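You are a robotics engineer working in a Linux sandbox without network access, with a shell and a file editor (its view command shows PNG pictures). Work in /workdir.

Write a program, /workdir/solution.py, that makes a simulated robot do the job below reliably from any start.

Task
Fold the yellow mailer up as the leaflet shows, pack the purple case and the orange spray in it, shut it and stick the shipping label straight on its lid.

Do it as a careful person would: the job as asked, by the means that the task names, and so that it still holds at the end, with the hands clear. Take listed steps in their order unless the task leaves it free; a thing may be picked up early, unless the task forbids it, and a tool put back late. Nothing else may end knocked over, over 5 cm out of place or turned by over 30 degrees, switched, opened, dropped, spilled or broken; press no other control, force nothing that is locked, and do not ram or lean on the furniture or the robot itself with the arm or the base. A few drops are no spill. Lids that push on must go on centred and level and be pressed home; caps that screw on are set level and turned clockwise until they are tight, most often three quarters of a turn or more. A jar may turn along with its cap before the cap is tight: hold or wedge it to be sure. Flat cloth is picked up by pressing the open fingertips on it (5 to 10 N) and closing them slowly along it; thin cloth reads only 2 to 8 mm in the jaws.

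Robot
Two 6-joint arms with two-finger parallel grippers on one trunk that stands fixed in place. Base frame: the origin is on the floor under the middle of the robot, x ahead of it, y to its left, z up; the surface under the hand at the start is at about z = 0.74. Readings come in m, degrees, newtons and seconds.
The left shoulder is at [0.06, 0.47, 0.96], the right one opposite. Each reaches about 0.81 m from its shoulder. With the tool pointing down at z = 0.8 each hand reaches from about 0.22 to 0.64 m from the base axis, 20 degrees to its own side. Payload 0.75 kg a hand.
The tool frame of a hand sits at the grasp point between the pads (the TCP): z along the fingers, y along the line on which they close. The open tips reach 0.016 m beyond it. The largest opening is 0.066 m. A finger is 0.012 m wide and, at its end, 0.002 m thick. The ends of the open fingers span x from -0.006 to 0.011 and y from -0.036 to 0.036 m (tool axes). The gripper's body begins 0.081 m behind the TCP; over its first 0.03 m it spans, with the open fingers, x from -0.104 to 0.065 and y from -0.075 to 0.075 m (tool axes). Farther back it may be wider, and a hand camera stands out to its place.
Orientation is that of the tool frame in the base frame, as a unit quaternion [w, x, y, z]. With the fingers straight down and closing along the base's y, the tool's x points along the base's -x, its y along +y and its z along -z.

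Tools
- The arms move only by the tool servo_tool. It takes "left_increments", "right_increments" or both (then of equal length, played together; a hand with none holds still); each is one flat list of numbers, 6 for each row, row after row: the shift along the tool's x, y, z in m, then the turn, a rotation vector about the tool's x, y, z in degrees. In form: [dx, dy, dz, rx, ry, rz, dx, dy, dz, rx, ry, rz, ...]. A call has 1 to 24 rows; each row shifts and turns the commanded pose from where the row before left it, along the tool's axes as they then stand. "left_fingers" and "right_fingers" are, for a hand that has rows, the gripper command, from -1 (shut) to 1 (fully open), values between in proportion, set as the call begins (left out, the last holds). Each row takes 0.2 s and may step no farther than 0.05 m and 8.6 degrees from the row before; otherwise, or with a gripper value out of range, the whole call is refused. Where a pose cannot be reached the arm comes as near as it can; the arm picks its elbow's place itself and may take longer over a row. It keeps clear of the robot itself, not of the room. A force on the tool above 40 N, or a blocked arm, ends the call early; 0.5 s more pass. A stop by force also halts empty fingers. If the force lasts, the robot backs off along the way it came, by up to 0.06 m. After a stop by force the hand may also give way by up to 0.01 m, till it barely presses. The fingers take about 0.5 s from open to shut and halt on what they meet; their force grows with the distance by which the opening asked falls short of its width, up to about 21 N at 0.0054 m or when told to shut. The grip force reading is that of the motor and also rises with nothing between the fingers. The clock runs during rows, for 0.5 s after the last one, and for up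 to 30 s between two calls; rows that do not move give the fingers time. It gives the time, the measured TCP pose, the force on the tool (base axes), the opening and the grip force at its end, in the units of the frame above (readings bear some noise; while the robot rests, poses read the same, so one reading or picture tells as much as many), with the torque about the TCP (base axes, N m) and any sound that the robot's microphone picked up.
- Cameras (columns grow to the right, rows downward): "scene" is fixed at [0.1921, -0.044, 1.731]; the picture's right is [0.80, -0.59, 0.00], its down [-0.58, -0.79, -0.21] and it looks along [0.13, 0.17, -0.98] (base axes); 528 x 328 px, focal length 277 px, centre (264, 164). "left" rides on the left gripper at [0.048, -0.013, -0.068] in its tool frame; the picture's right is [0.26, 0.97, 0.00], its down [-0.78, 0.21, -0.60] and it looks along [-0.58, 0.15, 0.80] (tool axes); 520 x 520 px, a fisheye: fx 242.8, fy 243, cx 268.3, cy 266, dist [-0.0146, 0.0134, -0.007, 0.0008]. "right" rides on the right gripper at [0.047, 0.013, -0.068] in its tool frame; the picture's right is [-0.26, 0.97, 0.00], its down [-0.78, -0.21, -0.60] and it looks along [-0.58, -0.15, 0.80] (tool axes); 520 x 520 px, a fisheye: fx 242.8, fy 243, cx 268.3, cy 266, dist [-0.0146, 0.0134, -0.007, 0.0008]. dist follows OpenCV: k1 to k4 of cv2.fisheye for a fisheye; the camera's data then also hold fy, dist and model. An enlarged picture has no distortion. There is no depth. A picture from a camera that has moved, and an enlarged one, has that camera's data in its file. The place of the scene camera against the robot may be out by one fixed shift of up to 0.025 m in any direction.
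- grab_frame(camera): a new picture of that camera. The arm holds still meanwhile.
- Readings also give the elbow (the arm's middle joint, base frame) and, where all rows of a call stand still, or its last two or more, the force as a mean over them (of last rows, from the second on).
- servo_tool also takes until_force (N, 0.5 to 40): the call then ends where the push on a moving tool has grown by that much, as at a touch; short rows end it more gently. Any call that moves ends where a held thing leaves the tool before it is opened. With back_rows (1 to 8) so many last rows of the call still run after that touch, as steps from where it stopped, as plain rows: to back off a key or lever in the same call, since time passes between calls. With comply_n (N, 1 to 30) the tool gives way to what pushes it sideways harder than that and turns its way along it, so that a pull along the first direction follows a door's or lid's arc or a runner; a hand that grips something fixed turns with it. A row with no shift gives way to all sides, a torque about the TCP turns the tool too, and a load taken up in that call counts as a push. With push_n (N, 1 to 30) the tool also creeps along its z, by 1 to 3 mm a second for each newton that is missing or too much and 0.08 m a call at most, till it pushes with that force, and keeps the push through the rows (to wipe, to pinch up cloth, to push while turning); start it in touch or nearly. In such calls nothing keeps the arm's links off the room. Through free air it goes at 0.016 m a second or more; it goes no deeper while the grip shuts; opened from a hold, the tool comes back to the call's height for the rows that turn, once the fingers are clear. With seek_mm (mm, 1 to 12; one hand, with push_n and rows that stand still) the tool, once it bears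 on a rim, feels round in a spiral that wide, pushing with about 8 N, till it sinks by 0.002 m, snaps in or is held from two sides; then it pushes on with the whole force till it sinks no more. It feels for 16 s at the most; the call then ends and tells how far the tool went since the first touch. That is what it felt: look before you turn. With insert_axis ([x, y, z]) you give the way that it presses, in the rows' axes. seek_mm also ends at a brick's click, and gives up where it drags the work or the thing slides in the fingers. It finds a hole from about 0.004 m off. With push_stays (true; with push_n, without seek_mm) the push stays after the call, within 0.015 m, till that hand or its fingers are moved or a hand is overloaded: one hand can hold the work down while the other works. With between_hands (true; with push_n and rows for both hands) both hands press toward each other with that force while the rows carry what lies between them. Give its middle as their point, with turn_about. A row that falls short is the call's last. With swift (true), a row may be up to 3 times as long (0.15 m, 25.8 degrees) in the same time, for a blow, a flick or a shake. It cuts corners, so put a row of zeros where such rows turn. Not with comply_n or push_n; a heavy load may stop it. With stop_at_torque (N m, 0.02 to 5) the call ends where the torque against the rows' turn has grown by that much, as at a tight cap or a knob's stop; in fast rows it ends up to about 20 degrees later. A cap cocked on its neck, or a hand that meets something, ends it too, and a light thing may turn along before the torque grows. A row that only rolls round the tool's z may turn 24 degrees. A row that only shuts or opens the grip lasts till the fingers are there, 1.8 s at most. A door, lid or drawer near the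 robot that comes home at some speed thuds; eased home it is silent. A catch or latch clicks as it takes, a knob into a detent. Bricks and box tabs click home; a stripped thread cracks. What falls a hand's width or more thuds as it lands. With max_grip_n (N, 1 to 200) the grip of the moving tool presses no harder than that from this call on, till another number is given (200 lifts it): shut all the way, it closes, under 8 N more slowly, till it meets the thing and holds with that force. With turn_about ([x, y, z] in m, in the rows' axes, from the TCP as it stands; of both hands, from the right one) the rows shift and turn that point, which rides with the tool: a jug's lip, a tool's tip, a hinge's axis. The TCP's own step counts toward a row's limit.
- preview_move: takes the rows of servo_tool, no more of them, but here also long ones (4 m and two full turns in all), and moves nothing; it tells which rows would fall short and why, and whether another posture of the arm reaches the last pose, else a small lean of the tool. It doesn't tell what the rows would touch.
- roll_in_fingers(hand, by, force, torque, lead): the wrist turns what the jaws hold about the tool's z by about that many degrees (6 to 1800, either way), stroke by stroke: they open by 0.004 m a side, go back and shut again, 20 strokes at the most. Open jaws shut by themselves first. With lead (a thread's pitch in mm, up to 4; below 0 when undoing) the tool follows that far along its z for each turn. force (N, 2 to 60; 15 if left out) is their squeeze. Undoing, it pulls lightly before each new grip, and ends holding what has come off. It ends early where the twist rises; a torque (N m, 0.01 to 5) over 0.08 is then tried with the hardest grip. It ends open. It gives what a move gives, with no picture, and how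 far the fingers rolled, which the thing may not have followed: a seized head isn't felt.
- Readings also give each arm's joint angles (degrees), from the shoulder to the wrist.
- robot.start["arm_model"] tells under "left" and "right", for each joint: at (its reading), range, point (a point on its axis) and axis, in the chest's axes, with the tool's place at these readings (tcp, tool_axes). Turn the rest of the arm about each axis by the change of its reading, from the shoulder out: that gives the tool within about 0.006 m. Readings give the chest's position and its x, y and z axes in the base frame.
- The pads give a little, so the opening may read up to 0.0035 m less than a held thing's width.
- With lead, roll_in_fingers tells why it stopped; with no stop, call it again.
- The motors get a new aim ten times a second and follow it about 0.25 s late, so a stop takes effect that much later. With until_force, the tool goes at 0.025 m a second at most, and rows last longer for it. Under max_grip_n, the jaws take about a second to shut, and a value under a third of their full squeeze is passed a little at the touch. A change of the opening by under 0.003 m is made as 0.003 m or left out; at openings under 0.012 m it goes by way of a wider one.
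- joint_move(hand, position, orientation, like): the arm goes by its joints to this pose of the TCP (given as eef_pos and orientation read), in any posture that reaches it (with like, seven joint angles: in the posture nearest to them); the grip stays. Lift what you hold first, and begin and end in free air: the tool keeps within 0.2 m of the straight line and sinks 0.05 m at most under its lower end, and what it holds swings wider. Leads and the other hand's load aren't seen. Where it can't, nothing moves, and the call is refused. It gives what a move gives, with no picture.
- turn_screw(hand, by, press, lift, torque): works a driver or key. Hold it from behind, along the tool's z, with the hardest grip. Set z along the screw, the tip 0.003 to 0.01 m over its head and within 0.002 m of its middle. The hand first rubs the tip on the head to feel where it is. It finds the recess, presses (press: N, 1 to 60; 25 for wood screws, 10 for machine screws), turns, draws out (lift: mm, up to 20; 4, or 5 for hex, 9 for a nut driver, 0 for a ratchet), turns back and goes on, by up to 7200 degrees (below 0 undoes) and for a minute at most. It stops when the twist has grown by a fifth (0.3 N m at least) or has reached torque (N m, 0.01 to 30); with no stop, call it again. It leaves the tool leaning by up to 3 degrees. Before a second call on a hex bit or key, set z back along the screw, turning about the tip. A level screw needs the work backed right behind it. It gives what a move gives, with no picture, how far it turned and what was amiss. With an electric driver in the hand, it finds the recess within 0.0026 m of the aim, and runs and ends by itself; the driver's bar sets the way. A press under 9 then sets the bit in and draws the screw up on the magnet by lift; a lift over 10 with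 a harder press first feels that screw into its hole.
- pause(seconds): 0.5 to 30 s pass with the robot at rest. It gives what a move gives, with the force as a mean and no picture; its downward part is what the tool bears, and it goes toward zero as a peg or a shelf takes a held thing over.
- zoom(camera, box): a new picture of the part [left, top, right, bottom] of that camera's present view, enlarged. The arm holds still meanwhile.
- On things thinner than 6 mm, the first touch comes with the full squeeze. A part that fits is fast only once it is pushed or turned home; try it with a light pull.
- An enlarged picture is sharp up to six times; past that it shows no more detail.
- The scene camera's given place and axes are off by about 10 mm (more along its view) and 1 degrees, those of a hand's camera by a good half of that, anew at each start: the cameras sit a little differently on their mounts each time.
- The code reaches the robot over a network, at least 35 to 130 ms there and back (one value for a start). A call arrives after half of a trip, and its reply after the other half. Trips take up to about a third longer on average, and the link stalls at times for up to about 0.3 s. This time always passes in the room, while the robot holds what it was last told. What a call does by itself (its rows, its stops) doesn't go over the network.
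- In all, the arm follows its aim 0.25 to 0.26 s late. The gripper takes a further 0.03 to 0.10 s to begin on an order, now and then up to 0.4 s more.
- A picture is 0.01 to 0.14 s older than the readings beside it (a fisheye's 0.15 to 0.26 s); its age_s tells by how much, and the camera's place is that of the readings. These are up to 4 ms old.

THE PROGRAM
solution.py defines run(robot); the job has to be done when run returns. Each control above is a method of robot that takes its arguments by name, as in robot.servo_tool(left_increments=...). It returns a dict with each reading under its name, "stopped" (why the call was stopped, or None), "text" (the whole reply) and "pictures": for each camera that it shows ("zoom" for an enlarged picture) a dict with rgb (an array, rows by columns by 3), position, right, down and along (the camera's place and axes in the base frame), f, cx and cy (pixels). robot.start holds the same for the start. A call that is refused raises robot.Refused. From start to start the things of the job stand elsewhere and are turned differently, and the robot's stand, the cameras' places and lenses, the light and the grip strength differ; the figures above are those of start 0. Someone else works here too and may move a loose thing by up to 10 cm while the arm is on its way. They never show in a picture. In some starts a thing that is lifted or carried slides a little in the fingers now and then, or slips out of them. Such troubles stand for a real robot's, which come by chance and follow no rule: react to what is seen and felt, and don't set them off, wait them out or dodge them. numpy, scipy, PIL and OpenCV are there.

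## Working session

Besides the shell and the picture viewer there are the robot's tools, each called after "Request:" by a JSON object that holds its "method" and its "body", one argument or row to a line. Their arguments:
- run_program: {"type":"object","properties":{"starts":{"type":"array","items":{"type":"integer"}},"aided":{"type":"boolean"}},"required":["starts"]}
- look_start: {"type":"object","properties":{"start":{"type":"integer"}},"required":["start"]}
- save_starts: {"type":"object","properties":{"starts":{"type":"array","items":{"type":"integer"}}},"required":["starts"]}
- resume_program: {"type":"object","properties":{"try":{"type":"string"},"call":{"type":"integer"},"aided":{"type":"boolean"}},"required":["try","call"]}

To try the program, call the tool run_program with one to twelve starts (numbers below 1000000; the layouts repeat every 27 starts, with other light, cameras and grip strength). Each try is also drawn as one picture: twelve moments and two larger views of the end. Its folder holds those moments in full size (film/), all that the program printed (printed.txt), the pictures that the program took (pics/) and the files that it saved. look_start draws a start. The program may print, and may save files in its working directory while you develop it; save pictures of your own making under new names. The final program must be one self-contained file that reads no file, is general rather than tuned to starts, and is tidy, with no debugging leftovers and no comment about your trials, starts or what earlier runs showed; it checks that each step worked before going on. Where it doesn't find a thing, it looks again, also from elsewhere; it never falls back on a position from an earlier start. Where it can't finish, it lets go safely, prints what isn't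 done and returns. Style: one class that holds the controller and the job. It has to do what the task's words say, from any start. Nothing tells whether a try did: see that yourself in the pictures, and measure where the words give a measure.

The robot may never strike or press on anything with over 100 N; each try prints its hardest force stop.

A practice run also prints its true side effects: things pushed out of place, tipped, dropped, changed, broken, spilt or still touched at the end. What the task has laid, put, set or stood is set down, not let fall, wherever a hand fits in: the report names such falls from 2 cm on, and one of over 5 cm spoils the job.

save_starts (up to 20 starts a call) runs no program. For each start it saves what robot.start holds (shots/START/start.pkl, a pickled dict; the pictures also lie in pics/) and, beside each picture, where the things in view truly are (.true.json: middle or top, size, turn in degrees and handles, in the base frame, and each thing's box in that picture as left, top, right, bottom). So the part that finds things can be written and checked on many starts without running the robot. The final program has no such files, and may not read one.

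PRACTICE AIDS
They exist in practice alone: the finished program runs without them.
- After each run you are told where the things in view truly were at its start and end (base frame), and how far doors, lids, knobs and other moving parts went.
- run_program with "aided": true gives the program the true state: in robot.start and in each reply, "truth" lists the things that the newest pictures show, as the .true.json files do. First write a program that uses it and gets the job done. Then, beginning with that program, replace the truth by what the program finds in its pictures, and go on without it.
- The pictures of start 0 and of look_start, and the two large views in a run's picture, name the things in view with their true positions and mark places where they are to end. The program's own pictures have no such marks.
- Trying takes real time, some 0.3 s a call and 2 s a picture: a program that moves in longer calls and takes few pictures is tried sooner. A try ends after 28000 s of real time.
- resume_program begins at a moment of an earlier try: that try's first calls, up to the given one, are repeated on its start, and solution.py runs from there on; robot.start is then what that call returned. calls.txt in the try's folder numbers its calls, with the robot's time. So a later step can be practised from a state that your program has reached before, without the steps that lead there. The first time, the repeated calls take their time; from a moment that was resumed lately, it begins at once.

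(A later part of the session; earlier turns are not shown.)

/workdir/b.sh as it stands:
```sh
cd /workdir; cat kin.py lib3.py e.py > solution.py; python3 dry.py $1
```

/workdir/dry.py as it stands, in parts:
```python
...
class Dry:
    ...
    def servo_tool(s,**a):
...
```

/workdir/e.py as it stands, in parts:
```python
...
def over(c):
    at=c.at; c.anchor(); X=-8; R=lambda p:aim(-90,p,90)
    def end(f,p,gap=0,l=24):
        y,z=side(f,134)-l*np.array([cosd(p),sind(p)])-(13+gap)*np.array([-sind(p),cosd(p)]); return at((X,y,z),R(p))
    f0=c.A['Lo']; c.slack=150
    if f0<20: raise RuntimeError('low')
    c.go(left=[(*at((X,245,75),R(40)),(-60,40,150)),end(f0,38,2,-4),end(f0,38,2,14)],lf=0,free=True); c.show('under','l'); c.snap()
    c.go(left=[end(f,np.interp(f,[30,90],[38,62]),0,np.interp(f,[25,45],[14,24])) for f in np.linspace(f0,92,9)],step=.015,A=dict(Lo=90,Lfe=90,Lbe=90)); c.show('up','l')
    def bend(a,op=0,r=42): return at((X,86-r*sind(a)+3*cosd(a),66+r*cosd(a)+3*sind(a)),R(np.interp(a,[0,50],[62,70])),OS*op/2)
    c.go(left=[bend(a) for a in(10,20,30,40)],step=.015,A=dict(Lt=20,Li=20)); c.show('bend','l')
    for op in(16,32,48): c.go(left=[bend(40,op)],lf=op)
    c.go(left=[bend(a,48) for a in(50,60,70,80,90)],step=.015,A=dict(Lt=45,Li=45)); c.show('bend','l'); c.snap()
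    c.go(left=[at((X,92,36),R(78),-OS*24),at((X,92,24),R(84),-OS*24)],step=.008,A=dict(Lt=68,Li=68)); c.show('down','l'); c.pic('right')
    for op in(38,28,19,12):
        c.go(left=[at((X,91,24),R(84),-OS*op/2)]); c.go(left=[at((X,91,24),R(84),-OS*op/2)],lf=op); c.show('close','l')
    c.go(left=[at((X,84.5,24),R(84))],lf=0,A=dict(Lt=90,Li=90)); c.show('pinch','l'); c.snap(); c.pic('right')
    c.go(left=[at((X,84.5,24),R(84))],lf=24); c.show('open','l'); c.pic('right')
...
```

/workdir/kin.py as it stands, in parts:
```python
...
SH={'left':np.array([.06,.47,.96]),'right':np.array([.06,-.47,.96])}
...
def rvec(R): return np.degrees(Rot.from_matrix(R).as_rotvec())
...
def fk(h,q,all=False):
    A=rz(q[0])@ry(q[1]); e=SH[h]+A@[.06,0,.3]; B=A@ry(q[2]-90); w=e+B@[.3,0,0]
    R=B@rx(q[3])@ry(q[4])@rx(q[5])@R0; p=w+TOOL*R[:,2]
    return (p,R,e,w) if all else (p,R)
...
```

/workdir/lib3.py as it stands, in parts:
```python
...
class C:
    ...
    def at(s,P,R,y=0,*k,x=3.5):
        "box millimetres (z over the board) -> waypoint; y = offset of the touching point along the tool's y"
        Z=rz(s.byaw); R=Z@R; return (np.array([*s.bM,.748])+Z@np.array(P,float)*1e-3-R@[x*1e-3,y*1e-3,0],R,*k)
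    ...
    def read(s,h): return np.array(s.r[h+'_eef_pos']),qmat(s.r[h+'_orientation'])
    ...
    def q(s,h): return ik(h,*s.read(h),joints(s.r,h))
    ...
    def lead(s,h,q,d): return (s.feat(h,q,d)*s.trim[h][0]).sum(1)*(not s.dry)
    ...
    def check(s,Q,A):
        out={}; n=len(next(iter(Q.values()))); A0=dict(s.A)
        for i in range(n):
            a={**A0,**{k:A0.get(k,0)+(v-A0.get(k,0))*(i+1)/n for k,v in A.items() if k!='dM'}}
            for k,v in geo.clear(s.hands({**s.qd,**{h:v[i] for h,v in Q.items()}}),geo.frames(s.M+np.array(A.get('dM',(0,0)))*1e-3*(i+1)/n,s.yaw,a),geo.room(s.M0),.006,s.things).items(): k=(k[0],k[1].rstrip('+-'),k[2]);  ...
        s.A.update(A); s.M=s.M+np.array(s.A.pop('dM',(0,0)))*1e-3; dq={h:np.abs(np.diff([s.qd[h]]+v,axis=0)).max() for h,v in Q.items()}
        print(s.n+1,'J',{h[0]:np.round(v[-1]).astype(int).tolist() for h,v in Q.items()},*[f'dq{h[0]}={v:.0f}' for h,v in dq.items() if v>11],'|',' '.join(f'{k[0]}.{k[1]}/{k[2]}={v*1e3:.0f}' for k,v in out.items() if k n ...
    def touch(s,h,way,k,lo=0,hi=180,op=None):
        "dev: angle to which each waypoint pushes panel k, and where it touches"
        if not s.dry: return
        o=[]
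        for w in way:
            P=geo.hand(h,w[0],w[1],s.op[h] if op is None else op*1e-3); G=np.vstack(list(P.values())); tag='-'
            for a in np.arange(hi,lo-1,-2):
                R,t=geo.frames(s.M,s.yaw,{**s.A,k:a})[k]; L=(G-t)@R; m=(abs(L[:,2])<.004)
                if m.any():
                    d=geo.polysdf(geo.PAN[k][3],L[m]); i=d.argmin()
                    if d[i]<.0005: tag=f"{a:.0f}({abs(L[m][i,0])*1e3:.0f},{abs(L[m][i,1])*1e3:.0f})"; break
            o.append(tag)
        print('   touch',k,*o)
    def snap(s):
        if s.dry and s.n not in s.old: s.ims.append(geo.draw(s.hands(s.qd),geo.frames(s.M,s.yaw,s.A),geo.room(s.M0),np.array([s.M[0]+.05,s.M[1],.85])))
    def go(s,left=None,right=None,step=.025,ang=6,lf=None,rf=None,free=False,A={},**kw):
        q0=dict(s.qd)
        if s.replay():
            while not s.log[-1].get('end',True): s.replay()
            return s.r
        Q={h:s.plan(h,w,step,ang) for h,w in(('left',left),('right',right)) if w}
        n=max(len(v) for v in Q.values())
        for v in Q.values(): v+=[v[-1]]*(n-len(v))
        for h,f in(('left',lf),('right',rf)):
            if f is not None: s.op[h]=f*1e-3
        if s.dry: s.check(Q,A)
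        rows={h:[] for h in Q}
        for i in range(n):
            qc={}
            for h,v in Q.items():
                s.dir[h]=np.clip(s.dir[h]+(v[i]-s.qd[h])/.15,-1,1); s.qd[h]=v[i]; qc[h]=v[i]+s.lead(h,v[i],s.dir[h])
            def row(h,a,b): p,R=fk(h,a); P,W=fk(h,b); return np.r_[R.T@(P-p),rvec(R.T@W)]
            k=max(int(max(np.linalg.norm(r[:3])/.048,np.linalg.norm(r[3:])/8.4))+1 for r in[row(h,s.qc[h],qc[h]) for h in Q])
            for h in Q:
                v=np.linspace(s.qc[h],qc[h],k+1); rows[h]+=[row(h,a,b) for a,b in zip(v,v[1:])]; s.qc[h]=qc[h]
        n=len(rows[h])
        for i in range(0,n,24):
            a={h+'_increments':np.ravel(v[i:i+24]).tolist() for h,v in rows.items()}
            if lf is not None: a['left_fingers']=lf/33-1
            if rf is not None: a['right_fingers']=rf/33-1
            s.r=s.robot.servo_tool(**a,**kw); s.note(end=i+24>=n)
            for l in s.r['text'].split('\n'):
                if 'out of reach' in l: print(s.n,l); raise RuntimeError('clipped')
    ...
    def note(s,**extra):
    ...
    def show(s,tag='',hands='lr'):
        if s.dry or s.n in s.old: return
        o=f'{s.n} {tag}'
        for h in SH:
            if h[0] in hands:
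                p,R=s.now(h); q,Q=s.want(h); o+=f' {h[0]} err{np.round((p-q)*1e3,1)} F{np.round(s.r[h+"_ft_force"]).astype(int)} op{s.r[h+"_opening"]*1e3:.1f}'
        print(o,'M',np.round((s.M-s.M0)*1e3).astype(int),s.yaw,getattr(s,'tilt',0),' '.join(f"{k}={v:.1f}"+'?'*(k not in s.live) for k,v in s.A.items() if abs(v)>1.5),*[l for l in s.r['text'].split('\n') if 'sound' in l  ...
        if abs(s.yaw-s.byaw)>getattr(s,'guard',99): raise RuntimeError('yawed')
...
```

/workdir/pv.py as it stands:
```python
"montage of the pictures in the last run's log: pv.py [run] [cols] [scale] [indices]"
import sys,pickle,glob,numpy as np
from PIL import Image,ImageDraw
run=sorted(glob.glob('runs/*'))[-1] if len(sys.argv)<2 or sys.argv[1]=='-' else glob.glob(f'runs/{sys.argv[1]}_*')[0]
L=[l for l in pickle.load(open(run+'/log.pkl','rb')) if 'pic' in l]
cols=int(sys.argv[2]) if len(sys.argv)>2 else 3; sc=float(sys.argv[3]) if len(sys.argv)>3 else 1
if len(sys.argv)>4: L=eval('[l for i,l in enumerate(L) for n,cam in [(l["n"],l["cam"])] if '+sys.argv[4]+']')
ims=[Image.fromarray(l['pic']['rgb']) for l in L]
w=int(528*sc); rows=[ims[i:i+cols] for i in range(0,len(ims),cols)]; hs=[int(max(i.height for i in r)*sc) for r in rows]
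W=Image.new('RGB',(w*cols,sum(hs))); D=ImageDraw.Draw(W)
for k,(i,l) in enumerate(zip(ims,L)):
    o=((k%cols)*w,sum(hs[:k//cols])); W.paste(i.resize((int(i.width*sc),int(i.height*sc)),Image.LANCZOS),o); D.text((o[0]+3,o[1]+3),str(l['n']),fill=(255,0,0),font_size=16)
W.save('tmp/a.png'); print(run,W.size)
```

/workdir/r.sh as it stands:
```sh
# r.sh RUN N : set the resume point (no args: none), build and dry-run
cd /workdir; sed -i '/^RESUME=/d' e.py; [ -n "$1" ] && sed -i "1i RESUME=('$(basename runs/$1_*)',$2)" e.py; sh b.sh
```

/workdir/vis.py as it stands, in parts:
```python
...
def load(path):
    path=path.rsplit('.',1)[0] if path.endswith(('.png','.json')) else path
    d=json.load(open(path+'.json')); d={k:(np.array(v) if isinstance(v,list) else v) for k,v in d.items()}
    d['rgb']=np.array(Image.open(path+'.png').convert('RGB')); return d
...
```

```bash
cd /workdir; cat runs/043_start0/printed.txt | cut -c1-220; cat geo.py
```

```text
35 press l err[-0.8 -1.5  6.2] F[-12  13  13] op66.0 M [89 10] -1.0 0 B=36.7 F=146.5 Rfe=-22.1 Lfe=-22.1
  ang 152.3 r 53
37 press l err[-0.6 -1.5  9.2] F[-12  14  18] op66.0 M [90 10] -1.0 0 B=36.7 F=151.5 Rfe=-37.9 Lfe=-37.9
  ang 156.9 r 54
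38 held l err[ 1.3 -1.6  6. ] F[-8  8 10] op66.0 M [90 10] -1.0 0 B=36.7 F=156.6 Rfe=-58.3 Lfe=-58.3
39 back l err[ 1.7 -0.3 -0.9] F[  6 -14  -3] op65.3 M [90 10] -1.0 0 B=36.7 F=92.7 Rfe=-29.0 Lfe=-29.0
40 free l err[ 1.7 -0.6 -1.1] F[-1  2 -6] op65.3 M [90 10] -1.0 0 B=36.7 F=92.7 Rfe=-29.0 Lfe=-29.0
43 H l err[4.2 2.7 1.5] F[-15   4   6] op0.0 r err[ 2.8  8.6 17. ] F[-10 -12  21] op50.5 M [92 16] -1.0 0 B=36.9 F=92.5 Rfe=-29.0 Lfe=-29.0?
44 fold l err[ 1.5 -1.   0.8] F[21 -5 -6] op0.0 M [92 16] -1.0 0 lid=3.5 B=77.9 F=92.5 Rfe=-28.9 Lfe=-29.0?
45 fold l err[ 2.4 -1.4  3.4] F[13 -6 -5] op0.0 M [92 17] -1.0 0 lid=5.1 B=122.0 F=92.5 Rfe=-28.9 Lfe=-29.0?
46 fold l err[ 8.7 -1.9  7.8] F[ 7 -2 10] op0.0 M [92 17] -1.0 0 Lbe=-4.4 Rbe=-5.0 lid=1.6 B=139.0 F=92.5 Rfe=-28.9 Lfe=-29.0?
  ang 137.8 r 53
48 press l err[ 8.  -1.6  7.6] F[ 4  0 10] op0.0 M [92 17] -1.0 0 Lbe=-11.2 Rbe=-11.2 lid=1.6 B=141.6 F=92.5 Rfe=-28.9 Lfe=-29.0?
  ang 140.3 r 53
50 press l err[ 8.5 -1.9  7.8] F[ 5  0 11] op0.0 M [92 18] -1.0 0 Lbe=-15.5 Rbe=-15.5 lid=1.6 B=143.5 F=92.5 Rfe=-28.9 Lfe=-29.0?
  ang 142.3 r 52
52 press l err[ 8.8 -1.5  8.4] F[ 7  0 10] op0.0 M [92 18] -1.0 0 Lbe=-18.7 Rbe=-18.7 lid=1.6 B=144.7 F=92.5 Rfe=-28.9 Lfe=-29.0?
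  ang 143.8 r 52
54 press l err[ 9.  -1.8  8.7] F[ 5  1 11] op0.0 M [92 18] -1.0 0 Lbe=-21.8 Rbe=-21.8 lid=1.6 B=145.8 F=92.5 Rfe=-28.9 Lfe=-29.0?
  ang 144.8 r 51
56 press l err[ 9.1 -1.5  8.8] F[ 4  1 12] op0.0 M [92 18] -1.0 0 Lbe=-25.0 Rbe=-25.0 lid=1.6 B=146.9 F=92.5 Rfe=-28.9 Lfe=-29.0?
  ang 145.7 r 51
58 press l err[ 8.4 -1.4  8.5] F[ 5  0 11] op0.0 M [92 18] -1.0 0 Lbe=-27.8 Rbe=-27.8 lid=1.6 B=148.1 F=92.5 Rfe=-28.9 Lfe=-29.0?
  ang 147.4 r 51
60 press l err[ 8.8 -1.4  9.2] F[ 6  0 12] op0.0 M [92 18] -1.0 0 Lbe=-30.0 Rbe=-30.0 lid=1.6 B=148.8 F=92.5 Rfe=-28.9 Lfe=-29.0?
  ang 148.2 r 51
62 press l err[ 8.7 -1.3  9.4] F[ 4  1 12] op0.0 M [92 18] -1.0 0 Lbe=-33.0 Rbe=-33.0 lid=1.6 B=149.4 F=92.5 Rfe=-28.9 Lfe=-29.0?
  ang 148.9 r 51
64 press l err[ 8.6 -1.4  9.2] F[ 6  1 12] op0.0 M [92 18] -1.0 0 Lbe=-36.6 Rbe=-36.6 B=150.3 F=92.4 Rfe=-28.9 Lfe=-29.0?
  ang 149.9 r 51
66 press l err[ 8.5 -1.2  9.4] F[ 6  0 12] op0.0 M [92 18] -1.0 0 Lbe=-40.0 Rbe=-40.0 B=151.1 F=92.4 Rfe=-28.9 Lfe=-29.0?
67 held l err[ 8.2 -1.2  8.5] F[ 4  2 13] op0.0 M [92 18] -1.0 0 Lbe=-44.3 Rbe=-44.3 lid=-3.1 B=152.1 F=92.3 Rfe=-28.9 Lfe=-29.0?
68 back l err[ 0.2 -0.3 -0.8] F[-16   5   5] op0.0 M [92 19] 0.0 0 Lbe=-22.7 Rbe=-22.7 B=95.5 F=92.3 Rfe=-28.9 Lfe=-29.0?
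69 free l err[ 0.9 -1.4  0.4] F[14  0 -4] op0.0 M [92 19] -1.0 0 Lbe=-22.7 Rbe=-22.7 B=91.1 F=92.2 Rfe=-28.9 Lfe=-29.0?
70 at l err[-2.5 -0.  -3. ] F[-10   4   3] op44.2 M [92 19] -1.0 0 Lbe=-22.7? Rbe=-22.7 B=91.1 F=92.2 Rfe=-28.9 Lfe=-29.0?
72 lean l err[ 1.6 -0.2  3.9] F[-12   1   5] op2.0 M [92 19] -1.0 0 Lbe=-22.7? Rbe=-22.7 lid=-4.2 B=76.1 F=92.2 Rfe=-28.9 tuck=-3.4 Lfe=-29.0?
73 lean l err[ 7.3  0.9 15.3] F[-10   1   9] op2.0 M [92 19] 0.0 0 Lbe=-22.3 Rbe=-21.9 lid=-47.7 B=76.7 Rt=1.8 F=92.2 Rfe=-28.9 tuck=4.3 Lfe=-29.0?
75 back l err[ 2.8 -0.8  3.2] F[12 -2 -1] op2.0 M [91 20] 0.0 1 Lbe=-22.3? Rbe=-21.9 lid=-21.5 B=84.2 Rt=1.8 F=92.2 Rfe=-28.9 tuck=2.5 Lfe=-29.0?
77 free l err[ 1.6 -1.3  2.4] F[ 2  1 -6] op43.6 M [91 20] 0.0 0 Lbe=-22.3 Rbe=-21.9 lid=-21.5? B=84.2 Rt=1.8 F=92.2 Rfe=-28.9 Lfe=-29.0?
80 Lbe l err[2.3 2.4 1.7] F[10 -2 -8] op0.0 M [91 20] 0.0 0 Lbe=80.7 Rbe=-21.9? lid=-21.5? B=89.7 Rt=1.8 F=92.3 Rfe=-28.9 Lfe=-28.9
81 Lbe l err[-0.2  2.4 -0.2] F[-7  6  6] op0.0 M [91 20] 0.0 0 Lbe=138.4 Rbe=-21.9? lid=-21.5? B=77.3 Rt=1.8 F=92.2 Rfe=-28.9 Lfe=-28.9
83 Lbe l err[ 0.9 -1.1  1.3] F[ 6 -2 -6] op0.0 M [92 20] 0.0 0 Lbe=82.0 Rbe=-21.9 lid=-21.5? B=77.3 Rt=1.8 F=92.3 Rfe=-28.9 Lfe=-28.9
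86 Lfe l err[ 1.7  1.2 -0.2] F[-9  5  4] op0.0 M [92 20] 0.0 0 Lbe=81.9 Rbe=-21.9 lid=-21.5? B=77.3 Rt=1.8 F=92.2 Rfe=-28.8 Lfe=84.5
87 Lfe l err[ 2.   1.  -1.3] F[-10   6   4] op0.0 M [92 20] 0.0 0 Lbe=85.1 Rbe=-21.9? lid=-21.5? B=76.8 Rt=1.8 F=89.5 Rfe=-28.8 Lfe=138.6
89 Lfe l err[ 1.6 -0.7 -0.5] F[ 7 -4 -8] op0.0 M [92 20] 0.0 0 Lbe=77.1 Rbe=-21.9 lid=-21.5? B=76.7 Rt=1.7 F=87.1 Rfe=-28.8 Lfe=81.9
91 H l err[ 3.9 -2.7  8.5] F[-17   9  24] op30.7 r err[ 4.9 11.6 17.2] F[ 0  0 13] op50.5 M [92 20] 0.0 0 Lbe=77.1 Rbe=-21.8 lid=-21.5? B=76.7 F=87.1 Rfe=-28.8 Lfe=81.9
92 at r err[-2.   0.3 -0.1] F[-7 -7  6] op65.7 M [93 19] 0.0 0 Lbe=77.1 Rbe=-21.8? lid=-21.5? B=76.7 F=87.3 Rfe=-28.8 Lfe=81.9
93 grip r err[-0.2  1.7 -1. ] F[-4 -3  5] op2.3 M [92 18] -1.0 0 Lbe=77.1 Rbe=-21.8? lid=-21.5? B=76.7 F=86.2 Lfe=81.9
94 roll l err[ 5.7 -5.3  8.6] F[-8  4 18] op30.7 r err[ 1.8 -0.9 -2.6] F[-12 -24  -6] op2.0 M [93 50] -1.0 51 Lbe=77.1 Rbe=-21.8? lid=-21.5? B=69.6 Lo=51.1 Lt=2.1 F=86.6 Lfe=84.1
96 back l err[ 6.6 -5.6  8.5] F[-6  4 17] op30.7 r err[1.2 2.5 1.6] F[ 9 12 -2] op2.0 M [93 29] -1.0 31 Lbe=77.1 Rbe=-21.8? lid=-21.5? B=74.4 Lo=30.9 Lt=1.9 F=85.8 Lfe=81.4
97 free l err[-0.5 -2.7 -1. ] F[-2 -1 -7] op30.0 M [93 29] -1.0 31 Lbe=77.1? Rbe=-21.8 lid=-21.5? B=74.6 Lo=30.9? F=86.2 Lfe=81.4
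98 back l err[-0.2 -1.8  0.4] F[ 0 -1 -7] op30.0 r err[0.  2.  2.1] F[2 2 4] op2.0 M [92 18] -2.0 1 Lbe=77.1? Rbe=-21.8 lid=-21.5? B=76.8 Lo=26.0 F=87.1 Rfe=1.9 Lfe=81.4?
102 H l err[ 1.3 -1.8  1.6] F[ 2  0 -5] op30.0 r err[4.1 4.2 7.9] F[-4 -8 10] op16.2 M [92 18] -2.0 0 Lbe=77.1? Rbe=-21.8 lid=-21.9? B=76.8 Lo=25.9? F=87.3 Rfe=-8.7 Lfe=81.4?
103 under l err[-0.4 -1.9  1.2] F[-8  0  4] op0.0 M [92 18] -2.0 0 Lbe=77.1? Rbe=-21.8 lid=-21.9? B=76.8 Lo=25.9 F=87.3 Rfe=-8.7 Lfe=81.4?
105 up l err[ 0.9  3.2 -0.8] F[-8  6  2] op0.0 M [92 19] -2.0 0 Lbe=88.9 Rbe=-21.8 lid=-21.9? B=76.6 Lo=87.8 Lt=6.7 Li=6.0 F=85.0 Rfe=-8.7 Lfe=89.2
106 bend l err[2.  4.3 0.1] F[-9  8  1] op0.0 M [92 19] -2.0 0 Lbe=91.8 Rbe=-21.8 lid=-21.9? B=76.6 Lo=90.6 Lt=23.3 Li=13.2 F=85.0 Rfe=-8.7 Lfe=93.0
110 bend l err[2.6 0.8 2.2] F[-2  4  7] op47.9 M [92 19] -2.0 0 Lbe=97.7 Rbe=-21.8 lid=-21.9? B=77.3 Lo=90.4 Lt=65.3 Li=21.2 F=84.9 Rfe=-8.7 Lfe=90.2
111 down l err[ 2.3 -0.1  2. ] F[-9  6  4] op48.2 M [92 19] -2.0 0 Lbe=93.2 Rbe=-21.8 lid=-21.9? B=77.9 Lo=90.0 Lt=54.3 Li=80.8 F=84.9 Rfe=-8.7 Lfe=89.6
114 close l err[ 1.8 -0.3  1.5] F[  9 -10   0] op38.6 M [92 19] -2.0 0 Lbe=89.1 Rbe=-21.8 lid=-21.9? B=77.9 Lo=88.5 Lt=51.9 Li=91.7 F=84.9 Rfe=-8.7 Lfe=89.3
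115 STOP l err[ 0.8 -2.1  2.4] F[-4  2  0] op38.0 r err[4.6 6.  7.7] F[1 0 1] op16.2 M [92 19] -2.0 0 Lbe=89.1 Rbe=-21.8 lid=-21.9? B=77.9 Lo=88.6 Lt=50.9 Li=95.1 F=84.9 Rfe=-8.7 Lfe=89.3
STOP stopped in row 1 (left hand): the held thing left the tool; the commanded pose is now the measured one
ERR stop
"offline geometry: articulated blank, grippers, room; clearances and drawing (dev only)"
import numpy as np, cv2
from kin import *
def mir(P,sx,sy): return [(x*sx,y*sy) for x,y in P]
def sym(P): return P+[(x,-y) for x,y in P[::-1]]
EAR=[(62.1,85),(119.9,85),(118.1,115.2),(103.8,140),(66,140),(62.1,135.6)]
WING=[(124.8,77),(125.9,85.9),(129.8,94.6),(136.4,103.7),(146.7,113.7),(160.9,124),(173,131.1),(211.3,131.2),(230.6,77)]
# name: parent, pivot, axis, polygon
PAN={'floor':(None,(0,0),(0,0),sym([(-59,88),(59,88)])),
 'F':('floor',(-59,0),(0,1),sym([(-111.4,.1),(-112.8,5.2),(-116.7,9.2),(-122.1,10.8),(-122.2,85.3),(-59,85.3)])),
 'B':('floor',(59,0),(0,-1),sym([(59,85.3),(122,85.3)])),
 'lid':('B',(122,0),(0,-1),sym([(122,77.8),(237,77.8)])),
 'tuck':('lid',(237,0),(0,-1),sym([(237,72.7),(271.9,72.7),(280.3,71),(287.5,66.2),(292.2,59.1),(293.9,50.7)]))}
for n,s in(('L',1),('R',-1)):
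    PAN[n+'fe']=('F',(0,85*s),(s,0),mir(EAR,-1,s)); PAN[n+'be']=('B',(0,85*s),(s,0),mir(EAR,1,s)); PAN[n+'w']=('lid',(0,77*s),(s,0),mir(WING,1,s))
    PAN[n+'o']=('floor',(0,88*s),(s,0),mir([(-60.7,88),(60.7,88),(60.7,151),(-60.7,151)],1,s))
    PAN[n+'t']=(n+'o',(0,151*s),(s,0),mir([(-56.4,151),(56.4,151),(56.4,158),(-56.4,158)],1,s))
    PAN[n+'i']=(n+'t',(0,158*s),(s,0),mir([(-56.4,158),(56.4,158),(53.4,219.3),(43.5,219.3),(40.5,222.2),(21.5,222.2),(18.5,219.3),(-18.5,219.3),(-21.5,222.2),(-40.5,222.2),(-43.5,219.3),(-53.4,219.3)],1,s))
NAMES={'front wall':'F','back wall':'B','lid':'lid','tuck flap':'tuck'}
for n,s in(('L','left '),('R','right ')): NAMES.update({s+'front ear':n+'fe',s+'back ear':n+'be',s+'lid wing':n+'w',s+'outer wall':n+'o',s+'wall top':n+'t',s+'inner wall':n+'i'})
def frames(M,yaw,A):
    "flat coordinates (m, z=0 mid card) -> world"
    R=rz(yaw); t=np.array([M[0],M[1],.7495])
    for k,ax,pv in(('pitch',(0,-1,0),(-.059,0,0)),('rollL',(-1,0,0),(0,.088,0)),('rollR',(1,0,0),(0,-.088,0))):
        Q=rot(np.array(ax)*A.get(k,0)); t=t+R@(pv-Q@pv); R=R@Q
    T={'floor':(R,t)}
    for n,(par,pv,ax,_) in PAN.items():
        if par:
            R,t=T[par]; Q=rot(np.array([*ax,0])*A.get(n,0)); p=np.array([*pv,0])*1e-3; T[n]=(R@Q,t+R@(p-Q@p))
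    return T
def polysdf(P,G):
    P=np.array(P,float)*1e-3; a=P[None]; b=np.roll(P,-1,0)[None]; g=G[:,None,:2]; e=b-a
    t=np.clip(((g-a)*e).sum(-1)/(e*e).sum(-1),0,1); d=np.linalg.norm(g-a-e*t[...,None],axis=-1).min(1)
    cr=((a[...,1]>g[...,1])!=(b[...,1]>g[...,1]))&(g[...,0]<a[...,0]+(g[...,1]-a[...,1])*e[...,0]/np.where(e[...,1]==0,1e-9,e[...,1]))
    d=np.where(cr.sum(1)%2,-d,d); z=abs(G[:,2])-.0015
    return np.minimum(np.maximum(d,z),0)+np.hypot(np.maximum(d,0),np.maximum(z,0))
def boxsdf(lo,hi,G):
    d=np.maximum(np.array(lo)-G,G-np.array(hi)); return np.minimum(d.max(1),0)+np.linalg.norm(np.maximum(d,0),axis=1)
SEC=[(0,-2,9,0,2),(-8,-5,10.5,0,4.5),(-50,-20.5,18,4.4,23),(-68,-27,27,6,25),(-90,-27,27,7,26)]
def ring(x0,x1,y0,y1,z,st):
    nx,ny=int((x1-x0)/st)+2,int((y1-y0)/st)+2
    return [(x,y,z) for x in np.linspace(x0,x1,nx) for y in(y0,y1)]+[(x,y,z) for y in np.linspace(y0,y1,ny) for x in(x0,x1)]
S_=np.array(SEC[::-1],float)
FING=np.array([p for z in[*np.arange(0,-90,-2.)] for p in ring(*[np.interp(z,S_[:,0],S_[:,k]) for k in(1,2,3,4)],z,4 if z>-20 else 9)])*1e-3
def blocks(h): 
    c=-13 if h=='left' else 13
    return {'rail':((-19,-76,-117),(19,76,-88)),'cam':((36,c-14,-112),(65,c+14,-84)),'mount':((-116,-24,-158),(-40,24,-108)),'body':((-40,-38,-150),(38,38,-100)),'wrist':((-33,-33,-250),(33,33,-150))}
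def surf(lo,hi,st=8):
    g=np.stack(np.meshgrid(*[np.linspace(a,b,int((b-a)/st)+2) for a,b in zip(lo,hi)],indexing='ij'),-1).reshape(-1,3)
    return g[((g==lo)|(g==hi)).any(1)]*1e-3
BODY={h:{k:surf(*v) for k,v in blocks(h).items()} for h in SH}
def hand(h,p,R,op,q=None):
    P={'f+':FING+[0,op/2,0],'f-':(FING+[0,op/2,0])*[1,-1,1],**BODY[h]}; P={k:p+v@R.T for k,v in P.items()}
    if q is not None:
        _,_,e,w=fk(h,q,True); u=(w-e)/.3; n=frame(u,[0,0,1])
        P['arm']=np.array([e+u*t+.035*(n[:,0]*np.cos(a)+n[:,1]*np.sin(a)) for t in np.linspace(0,.3,20) for a in np.arange(0,6.28,.6)])
    return P
def room(M0):
    x,y=M0[:2]
    return {'platform':((-.3,-.62,.775),(.177,.62,.848)),'board':((x-.133,y-.39,.6),(x+.317,y+.39,.748)),'feeder':((x+.094,y-.372,.7),(x+.212,y-.252,.823)),'label':((x+.07,y-.337,.8225),(x+.15,y-.287,.8235)),'table':((.1,-.6,.6),(1,.7,.74)),**{f'leaflet{i}':((x+.35+i*.015,y-.2,.7),(x+.6,y+.22,.745+i*.013)) for i in range(0,8)}}
from scipy.spatial import cKDTree
def clear(H,T,Rm,lim=.012,things={}):
    "H: hand -> parts; returns {(hand,part,obstacle):distance} for all below lim"
    out={}
    for h,P in H.items():
        for k,G in P.items():
            lo,hi=G.min(0)-lim,G.max(0)+lim
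            for n,b in Rm.items():
                if (lo<b[1]).all() and (hi>b[0]).all(): out[h[0],k,n]=boxsdf(*b,G).min()
            for n in('purple case','orange spray'):
                if n in things: t=things[n]; sz=np.array(t['size'])/2; out[h[0],k,n[7:]]=boxsdf(-sz,sz,(G-t['centre'])@rz(t['yaw'])).min()
            for n,(R,t) in T.items():
                L=(G-t)@R; poly=np.array(PAN[n][3])*1e-3; m=(abs(L[:,2])<lim+.002)&(L[:,:2]>poly.min(0)-lim).all(1)&(L[:,:2]<poly.max(0)+lim).all(1)
                if m.any(): out[h[0],k,n]=polysdf(PAN[n][3],L[m]).min()
    if len(H)==2:
        for k,G in H['left'].items():
            for j,Q in H['right'].items():
                if (G.min(0)-.03<Q.max(0)).all() and (G.max(0)+.03>Q.min(0)).all(): out['l',k,'r '+j]=cKDTree(Q).query(G[::2],distance_upper_bound=.03)[0].min()-.012
    return {k:v for k,v in out.items() if v<lim}
def draw(H,T,Rm,c,views=((180,89.9),(0,0),(90,0),(40,30)),size=380,span=.6):
    ims=[]
    for az,el in views:
        W=rz(az)@ry(el); d,r,u=W[:,0],-W[:,1],W[:,2]
        if el>80: r,u=np.array([0,-1,0]),np.array([1,0,0])
        im=np.full((size,size,3),255,np.uint8); px=lambda G:np.round(np.c_[(G-c)@r,-(G-c)@u]*size/span+size/2).astype(np.int32); it=[]
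        for n,(lo,hi) in Rm.items():
            G=np.array([[x,y,z] for x in(lo[0],hi[0]) for y in(lo[1],hi[1]) for z in(max(lo[2],.74),hi[2])]); cv2.polylines(im,[cv2.convexHull(px(G))],True,(90,160,90))
        for n,(R,t) in T.items():
            G=np.c_[np.array(PAN[n][3])*1e-3,np.zeros(len(PAN[n][3]))]@R.T+t; it.append((G.mean(0)@d,px(G),(235,190,50) if R[:,2]@d<0 else (200,140,30)))
        for h,P in H.items():
            for k,G in P.items(): it.append((G.mean(0)@d,cv2.convexHull(px(G)),(120,130,200) if h=='left' else (200,120,120)))
        for _,P,col in sorted(it,key=lambda a:-a[0]):
            o=im.copy(); cv2.fillPoly(o,[P],col); im=cv2.addWeighted(o,.7,im,.3,0); cv2.polylines(im,[P],True,(40,40,40))
        ims.append(im)
    return np.hstack(ims)
```

```bash
cd /workdir; python3 - <<'E'
s=open('lib3.py').read()
a=s.index("        rows={h:[] for h in Q}\n"); b=s.index("        for h in Q:\n            if free is True")
s=s[:a]+'''        T=[]
        for i in range(n):
            qc={}
            for h,v in Q.items():
                s.dir[h]=np.clip(s.dir[h]+(v[i]-s.qd[h])/.15,-1,1); s.qd[h]=v[i]; qc[h]=v[i]+s.lead(h,v[i],s.dir[h])
            T.append(qc)
        if lf is not None: kw['left_fingers']=lf/33-1
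        if rf is not None: kw['right_fingers']=rf/33-1
        def row(h,a,b): p,R=fk(h,a); P,W=fk(h,b); return np.r_[R.T@(P-p),rvec(R.T@W)]
        stops=0
        while T:
            rows={h:[] for h in T[0]}; idx=[]; n=0
            for qc in T:
                k=max(int(max(np.linalg.norm(r[:3])/.048,np.linalg.norm(r[3:])/8.4))+1 for r in[row(h,s.qc[h],qc[h]) for h in qc])
                if len(idx)+k>24: break
                for h in qc:
                    v=np.linspace(s.qc[h],qc[h],k+1); rows[h]+=[row(h,a,b) for a,b in zip(v,v[1:])]; s.qc[h]=qc[h]
                idx+=[n]*k; n+=1
            s.r=s.robot.servo_tool(**{h+'_increments':np.ravel(v).tolist() for h,v in rows.items()},**kw); s.note(end=n==len(T) and not s.r['stopped'])
            for l in s.r['text'].split('\\n'):
                if 'out of reach' in l: print(s.n,l); raise RuntimeError('clipped')
            if s.r['stopped']:
                s.show('STOP'); print('STOP',s.r['stopped']); stops+=1
                if 'left the tool' not in s.r['stopped'] or stops>3: raise RuntimeError('stop')
                n=idx[int(s.r['stopped'].split('row ')[1].split()[0])-1]; T=[{**s.qc,**t} for t in T]; s.qc={h:s.q(h) for h in SH}
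            T=T[n:]
'''+s[b:]
open('lib3.py','w').write(s)
E
sh r.sh 043 114 | tail -12
```

```text
   touch Lbe -38(95,140) -6(104,137) 28(99,139) 50(99,139) 86(78,119) 122(78,120) 144(77,124)
   touch Lfe - -10(88,140) 24(85,140) 50(77,125) 86(77,120) 122(77,123) 142(77,130)
115 J {'l': [-39, 30, 103, -9, 43, 146]} | l.f/Li=-1 l.f/Lo=5 r.f/board=-7 r.f/table=1 r.f/floor=-1 r.rail/Rfe=5
116 J {'l': [-39, 30, 103, -9, 43, 146]} | l.f/Lfe=3 l.f/Lo=-0
117 J {'l': [-39, 29, 104, -9, 43, 147]} | 
118 J {'l': [-39, 29, 104, -9, 43, 147]} | l.f/Lfe=3 l.f/Lo=-0
119 J {'l': [-38, 29, 104, -10, 43, 147]} | 
120 J {'l': [-38, 29, 104, -10, 43, 147]} | l.f/Lfe=3 l.f/Lt=4 l.f/Lo=-0
121 J {'l': [-39, 29, 104, -10, 42, 147]} | l.f/Lfe=-1 l.f/Lt=-1
123 J {'l': [-39, 29, 104, -10, 42, 147]} | 
```

Request:
{"method": "resume_program", "body": {
  "try": "043_start0",
  "call": 114,
  "aided": true
}}

```text
start 0: the program ran to its end; ended at 309 s after 12 calls; force stops 0; side effects: order box is still touched; order box left inner is still touched; picture: runs/044_start0/film.png
truly, at the start (base frame, m): yellow mailer middle [0.3, 0.076, 0.749], turned -90.0 degrees; purple case middle [0.306, 0.376, 0.759], turned -174.0 degrees; yellow mailer inside top [0.304, 0.076, 0.751], turned -90.0 degrees; orange spray middle [0.539, 0.348, 0.765], turned -96.0 degrees; shipping label middle [0.41, -0.236, 0.823], turned -90.0 degrees; yellow mailer right back ear middle [0.389, -0.035, 0.749], turned to 0.0 degrees (shut 90.0, open 0.0); yellow mailer right outer wall middle [0.3, -0.044, 0.749], turned to 0.0 degrees (shut 90.0, open 0.0); yellow mailer right wall top middle [0.3, -0.079, 0.749], turned to -0.0 degrees (shut 90.0, open 0.0); yellow mailer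 right inner wall middle [0.3, -0.113, 0.749], turned to -0.0 degrees (shut 90.0, open 0.0); yellow mailer back wall middle [0.391, 0.076, 0.749], turned to -0.0 degrees (shut 90.0, open 0.0); packing board middle [0.392, 0.076, 0.744], turned -90.0 degrees; yellow mailer right lid wing middle [0.48, -0.024, 0.749], turned to 0.0 degrees (shut 90.0, open 0.0); yellow mailer right front ear middle [0.211, -0.035, 0.749], turned to -0.0 degrees (shut 90.0, open 0.0); yellow mailer lid middle [0.479, 0.076, 0.749], turned to 0.0 degrees (shut 90.0, open 0.0); yellow mailer front wall middle [0.21, 0.076, 0.749], turned to 0.0 degrees (shut 90.0, open 0.0); label feeder middle [0.453, -0.236, 0.785], turned -90.0 degrees
truly, at the end (base frame, m): yellow mailer middle [0.393, 0.095, 0.749], turned -92.0 degrees; purple case middle [0.306, 0.376, 0.759], turned -174.0 degrees; yellow mailer inside top [0.397, 0.095, 0.751], turned -92.0 degrees; orange spray middle [0.54, 0.349, 0.765], turned -96.0 degrees; shipping label middle [0.41, -0.236, 0.823], turned -90.0 degrees; yellow mailer left inner wall middle [0.395, 0.17, 0.787], turned to 116.2 degrees (shut 90.0, open 0.0); yellow mailer left outer wall middle [0.395, 0.183, 0.781], turned to 89.8 degrees (shut 90.0, open 0.0); yellow mailer left wall top middle [0.395, 0.181, 0.815], turned to 48.6 degrees (shut 90.0, open 0.0); yellow mailer left front ear middle [0.36, 0.181, 0.782], turned to 89.5 degrees (shut 90.0, open 0.0); yellow mailer left back ear middle [0.433, 0.179, 0.783], turned to 89.5 degrees (shut 90.0, open 0.0); packing board middle [0.392, 0.076, 0.744], turned -90.0 degrees; yellow mailer right outer wall middle [0.389, -0.025, 0.75], turned to 0.2 degrees (shut 90.0, open 0.0); yellow mailer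 right front ear middle [0.324, -0.014, 0.779], turned to -8.8 degrees (shut 90.0, open 0.0); yellow mailer front wall middle [0.331, 0.097, 0.781], turned to 84.9 degrees (shut 90.0, open 0.0); yellow mailer right wall top middle [0.388, -0.06, 0.75], turned to 0.7 degrees (shut 90.0, open 0.0); yellow mailer right back ear middle [0.463, -0.016, 0.778], turned to -21.8 degrees (shut 90.0, open 0.0)
truly, parts that move: yellow mailer right back ear turns from 90 (shut) to 0 (open) degrees: 0 at the start, -44.3 to 0 on the way, -21.8 at the end; yellow mailer right outer wall turns from 90 (shut) to 0 (open) degrees: 0 at the start, -0.1 to 0.5 on the way, 0.2 at the end; yellow mailer right wall top turns from 90 (shut) to 0 (open) degrees: -0 at the start, -0 to 1.8 on the way, 0.7 at the end; yellow mailer right inner wall turns from 90 (shut) to 0 (open) degrees: -0 at the start, -0 to -0 on the way, -0 at the end; yellow mailer back wall turns from 90 (shut) to 0 (open) degrees: -0 at the start, -0 to 152.1 on the way, 76.6 at the end; yellow mailer right lid wing turns from 90 (shut) to 0 (open) degrees: 0 at the start, -0.1 to 0 on the way, -0.1 at the end; yellow mailer right front ear turns from 90 (shut) to 0 (open) degrees: -0 at the start, -58.3 to 1.9 on the way, -8.8 at the end; yellow mailer lid turns from 90 (shut) to 0 (open) degrees: 0 at the start, -48.4 to 5.1 on the way, -21.9 at the end
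115 STOP l err[ 1.1 -2.3  2.5] F[-4  3 -1] op38.0 r err[4.7 5.9 7.8] F[ 0 -1  1] op16.2 M [92 19] -2.0 0 Lbe=89.1 Rbe=-21.8 lid=-21.9? B=77.9 Lo=88.6 Lt=50.9 Li=95.1 F=84.9 Rfe=-8.7 Lfe=89.3
STOP stopped in row 1 (left hand): the held thing left the tool; the commanded pose is now the measured one
117 STOP l err[0.9 0.3 5.1] F[-6  2 -1] op29.0 r err[4.8 6.1 7.8] F[0 0 0] op15.8 M [93 19] -2.0 0 Lbe=89.3 Rbe=-21.8 lid=-21.9? B=78.5 Lo=89.0 Lt=47.2 Li=104.0 F=84.9 Rfe=-8.7 Lfe=89.4
STOP stopped in row 1 (left hand): the held thing left the tool; the commanded pose is now the measured one
118 close l err[0.7 0.3 5.6] F[ 3 -3 -3] op28.1 M [93 19] -2.0 0 Lbe=89.3 Rbe=-21.8 lid=-21.9? B=79.0 Lo=89.1 Lt=46.5 Li=105.5 F=84.9 Rfe=-8.7 Lfe=89.4
120 close l err[ 0.7 -1.6  5.4] F[ 7 -6  0] op21.1 M [93 19] -2.0 0 Lbe=89.4 Rbe=-21.8 lid=-21.9? B=79.6 Lo=89.5 Lt=47.9 Li=112.3 F=84.9 Rfe=-8.7 Lfe=89.5
122 close l err[ 0.6 -2.4  5.6] F[ 9 -8  0] op15.8 M [93 19] -2.0 0 Lbe=89.5 Rbe=-21.8 lid=-21.9? B=80.2 Lo=89.7 Lt=52.0 Li=115.6 F=84.9 Rfe=-8.8 Lfe=89.5
123 pinch l err[0.7 0.4 5.7] F[-3  2  0] op9.9 M [93 19] -2.0 0 Lbe=90.0 Rbe=-21.8 lid=-21.9? B=80.8 Lo=90.4 Lt=54.3 Li=122.7 F=84.9 Rfe=-8.8 Lfe=89.9
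125 open l err[ 0.6 -0.1  5.7] F[ 0 -1  0] op24.1 M [93 19] -2.0 0 Lbe=89.5 Rbe=-21.8 lid=-21.9? B=81.4 Lo=89.8 Lt=48.6 Li=116.2 F=84.9 Rfe=-8.8 Lfe=89.5
```

```bash
cd /workdir; python3 - <<'E'
import pickle
L=pickle.load(open('runs/044_start0/log.pkl','rb'))
for l in L:
    if l['n'] in(115,123): print(l['r']['text'][:900]); print([k for k in l['r']])
E
python3 pv.py - 2 1 right | tail -3
```

```text
clock: 296.9
left_eef_pos: [0.3851, 0.1734, 0.792]
left_orientation: [0.072, 0.997, 0.011, -0.001]
left_ft_force: [-3.5, 2.8, -1.4]
left_wrist_torque: [-0.23, -0.28, 0.06]
left_opening: 0.038
left_grip_force: 0.5
left_joint angles: [39.5, 29.5, 0.0, 102.9, 9.3, 42.7, -145.9]
left_elbow: [0.214, 0.343, 1.1919]
right_eef_pos: [0.3819, 0.0298, 0.7683]
right_orientation: [0.186, -0.632, 0.729, 0.184]
right_ft_force: [0.0, -0.7, 1.4]
right_wrist_torque: [0.05, -0.14, -0.05]
right_opening: 0.0162
right_grip_force: 0.1
right_joint angles: [51.8, 48.4, 0.0, 77.1, 31.6, 32.6, -53.9]
right_elbow: [0.2229, -0.263, 1.1151]
left joints allow a turn about the tool's z of: [30.0, -320.0]
chest position: [-0.0001, -0.0001, 0.96]
chest axes: [[1.0, 0.0, 0.0001], [0.0, 1.0, 0.0001], [-0.0001, -0.0001, 1.0]]
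stopped in row 1 (left hand): the held thing left the tool; the commanded pose is now the measured 
['stopped', 'text', 'clock', 'left_eef_pos', 'left_orientation', 'left_ft_force', 'left_wrist_torque', 'left_opening', 'left_grip_force', 'left_joint angles', 'left_elbow', 'right_eef_pos', 'right_orientation', 'right_ft_force', 'right_wrist_torque', 'right_opening', 'right_grip_force', 'right_joint angles', 'right_elbow', "left joints allow a turn about the tool's z of", 'chest position', 'chest axes', 'stopped in row 1 (left hand)', 'truth']
clock: 307.2
left_eef_pos: [0.385, 0.1834, 0.7938]
left_orientation: [0.072, 0.997, 0.008, -0.002]
left_ft_force: [-3.2, 1.6, -0.3]
left_wrist_torque: [0.23, -0.29, -0.09]
left_opening: 0.0099
left_grip_force: 21.1
left_joint angles: [38.4, 28.4, 0.0, 104.5, 9.8, 42.4, -147.6]
left_elbow: [0.2132, 0.349, 1.196]
right_eef_pos: [0.3819, 0.0296, 0.7683]
right_orientation: [0.188, -0.631, 0.729, 0.188]
right_ft_force: [4.0, 4.0, 6.2]
right_wrist_torque: [-0.01, 0.04, 0.04]
right_opening: 0.0158
right_grip_force: 0.0
right_joint angles: [51.7, 48.3, 0.0, 77.5, 32.5, 32.3, -54.4]
right_elbow: [0.223, -0.2629, 1.1151]
left joints allow a turn about the tool's z of: [20.0, -320.0]
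chest position: [0.0, -0.0, 0.96]
chest axes: [[1.0, 0.0, 0.0], [0.0, 1.0, 0.0], [0.0, 0.0, 1.0]]
['stopped', 'text', 'clock', 'left_eef_pos', 'left_orientation', 'left_ft_force', 'left_wrist_torque', 'left_opening', 'left_grip_force', 'left_joint angles', 'left_elbow', 'right_eef_pos', 'right_orientation', 'right_ft_force', 'right_wrist_torque', 'right_opening', 'right_grip_force', 'right_joint angles', 'right_elbow', "left joints allow a turn about the tool's z of", 'chest position', 'chest axes', 'truth']Traceback (most recent call last):
  File "/workdir/pv.py", line 7, in <module>
    if len(sys.argv)>4: L=eval('[l for i,l in enumerate(L) for n,cam in [(l["n"],l["cam"])] if '+sys.argv[4]+']')
                          ~~~~^^^^^^^^^^^^^^^^^^^^^^^^^^^^^^^^^^^^^^^^^^^^^^^^^^^^^^^^^^^^^^^^^^^^^^^^^^^^^^^^^^^
  File "<string>", line 1, in <module>
NameError: name 'right' is not defined
```

View /workdir/tmp/a.png

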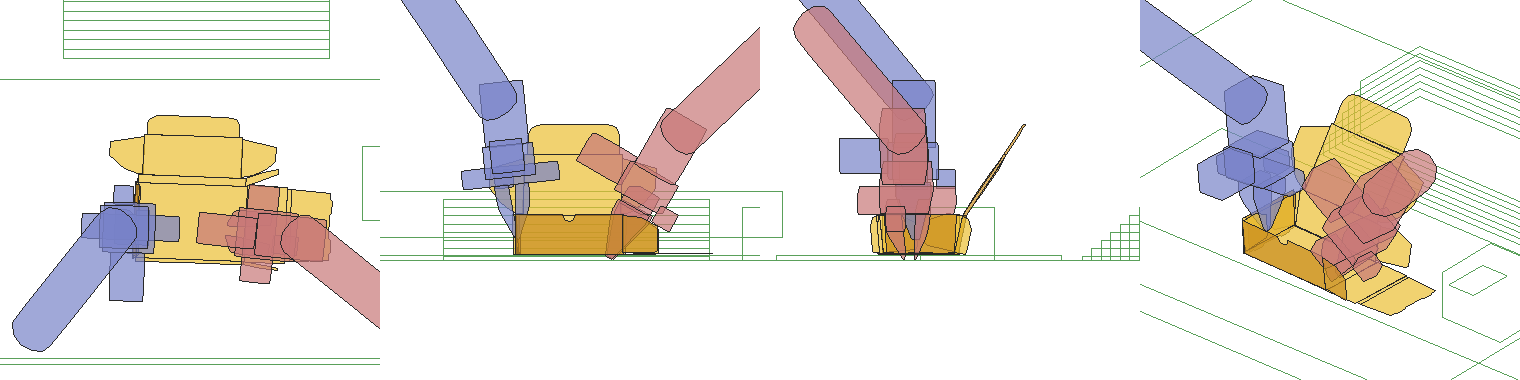

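```bash
cd /workdir; cat pv.py; ls runs/044_start0/pics | tail; python3 pv.py - 2 1 "n>120"
```

```text
"montage of the pictures in the last run's log: pv.py [run] [cols] [scale] [indices]"
import sys,pickle,glob,numpy as np
from PIL import Image,ImageDraw
run=sorted(glob.glob('runs/*'))[-1] if len(sys.argv)<2 or sys.argv[1]=='-' else glob.glob(f'runs/{sys.argv[1]}_*')[0]
L=[l for l in pickle.load(open(run+'/log.pkl','rb')) if 'pic' in l]
cols=int(sys.argv[2]) if len(sys.argv)>2 else 3; sc=float(sys.argv[3]) if len(sys.argv)>3 else 1
if len(sys.argv)>4: L=eval('[l for i,l in enumerate(L) for n,cam in [(l["n"],l["cam"])] if '+sys.argv[4]+']')
ims=[Image.fromarray(l['pic']['rgb']) for l in L]
w=int(528*sc); rows=[ims[i:i+cols] for i in range(0,len(ims),cols)]; hs=[int(max(i.height for i in r)*sc) for r in rows]
W=Image.new('RGB',(w*cols,sum(hs))); D=ImageDraw.Draw(W)
for k,(i,l) in enumerate(zip(ims,L)):
    o=((k%cols)*w,sum(hs[:k//cols])); W.paste(i.resize((int(i.width*sc),int(i.height*sc)),Image.LANCZOS),o); D.text((o[0]+3,o[1]+3),str(l['n']),fill=(255,0,0),font_size=16)
W.save('tmp/a.png'); print(run,W.size)
161_right.json
161_right.png
163_right.json
163_right.png
runs/044_start0 (1056, 520)
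```

View /workdir/tmp/a.png

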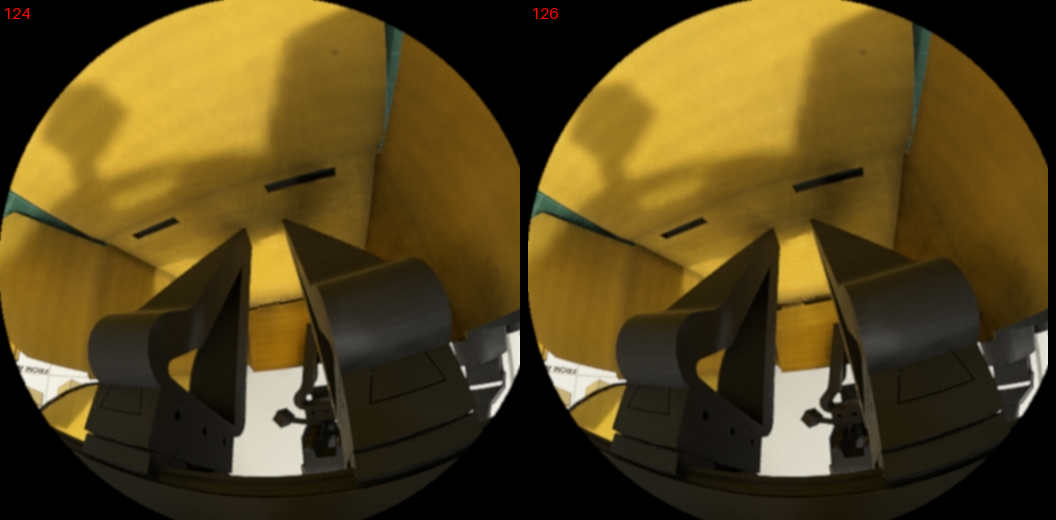

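```bash
cd /workdir; python3 - <<'E'
s=open('e.py').read()
a=s.index("    for op in(38,28,19,12):"); b=s.index("OS=1")
s=s[:a]+'''    for op,to in((48,36),(39,26),(29,0)):
        c.go(left=[at((X,73+(48-op)*.55,30),R(np.interp(op,[29,48],[90,86])))],lf=op,step=.005); c.go(left=[(None,None)],lf=to); c.show('close','l')
    for z in(26,22,18,14): c.go(left=[at((X,84.5,z),R(90))],step=.002,A=dict(Lt=90,Li=90)); c.show('pinch','l')
    c.go(left=[(None,None)],lf=24); c.show('open','l')
'''+s[b:]
open('e.py','w').write(s)
E
sh r.sh 043 112 | tail -12
```

```text
   touch Lfe - -10(88,140) 24(85,140) 50(77,125) 86(77,120) 122(77,123) 142(77,130)
113 J {'l': [-41, 30, 101, -7, 46, 143]} | l.f/Li=-1 l.f/Lo=4 r.f/board=-7 r.f/table=1 r.f/floor=-1 r.rail/Rfe=5 l.rail/r mount=3
114 J {'l': [-41, 30, 101, -7, 46, 143]} | l.f/Lfe=3 l.f/Lo=0
115 J {'l': [-41, 30, 100, -5, 47, 142]} | 
116 J {'l': [-41, 30, 100, -5, 47, 142]} | l.f/Lfe=3 l.f/Lo=0 l.f/Lt=5
117 J {'l': [-41, 31, 100, -3, 49, 140]} | 
118 J {'l': [-41, 31, 100, -3, 49, 140]} | l.f/Lfe=-1 l.f/Lo=-1 l.f/Lt=-1
119 J {'l': [-41, 31, 100, -3, 48, 140]} | 
120 J {'l': [-41, 31, 100, -3, 48, 140]} | 
121 J {'l': [-41, 32, 100, -3, 47, 140]} | 
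122 J {'l': [-41, 32, 100, -3, 47, 140]} | 
123 J {'l': [-41, 32, 100, -3, 47, 140]} | 
```

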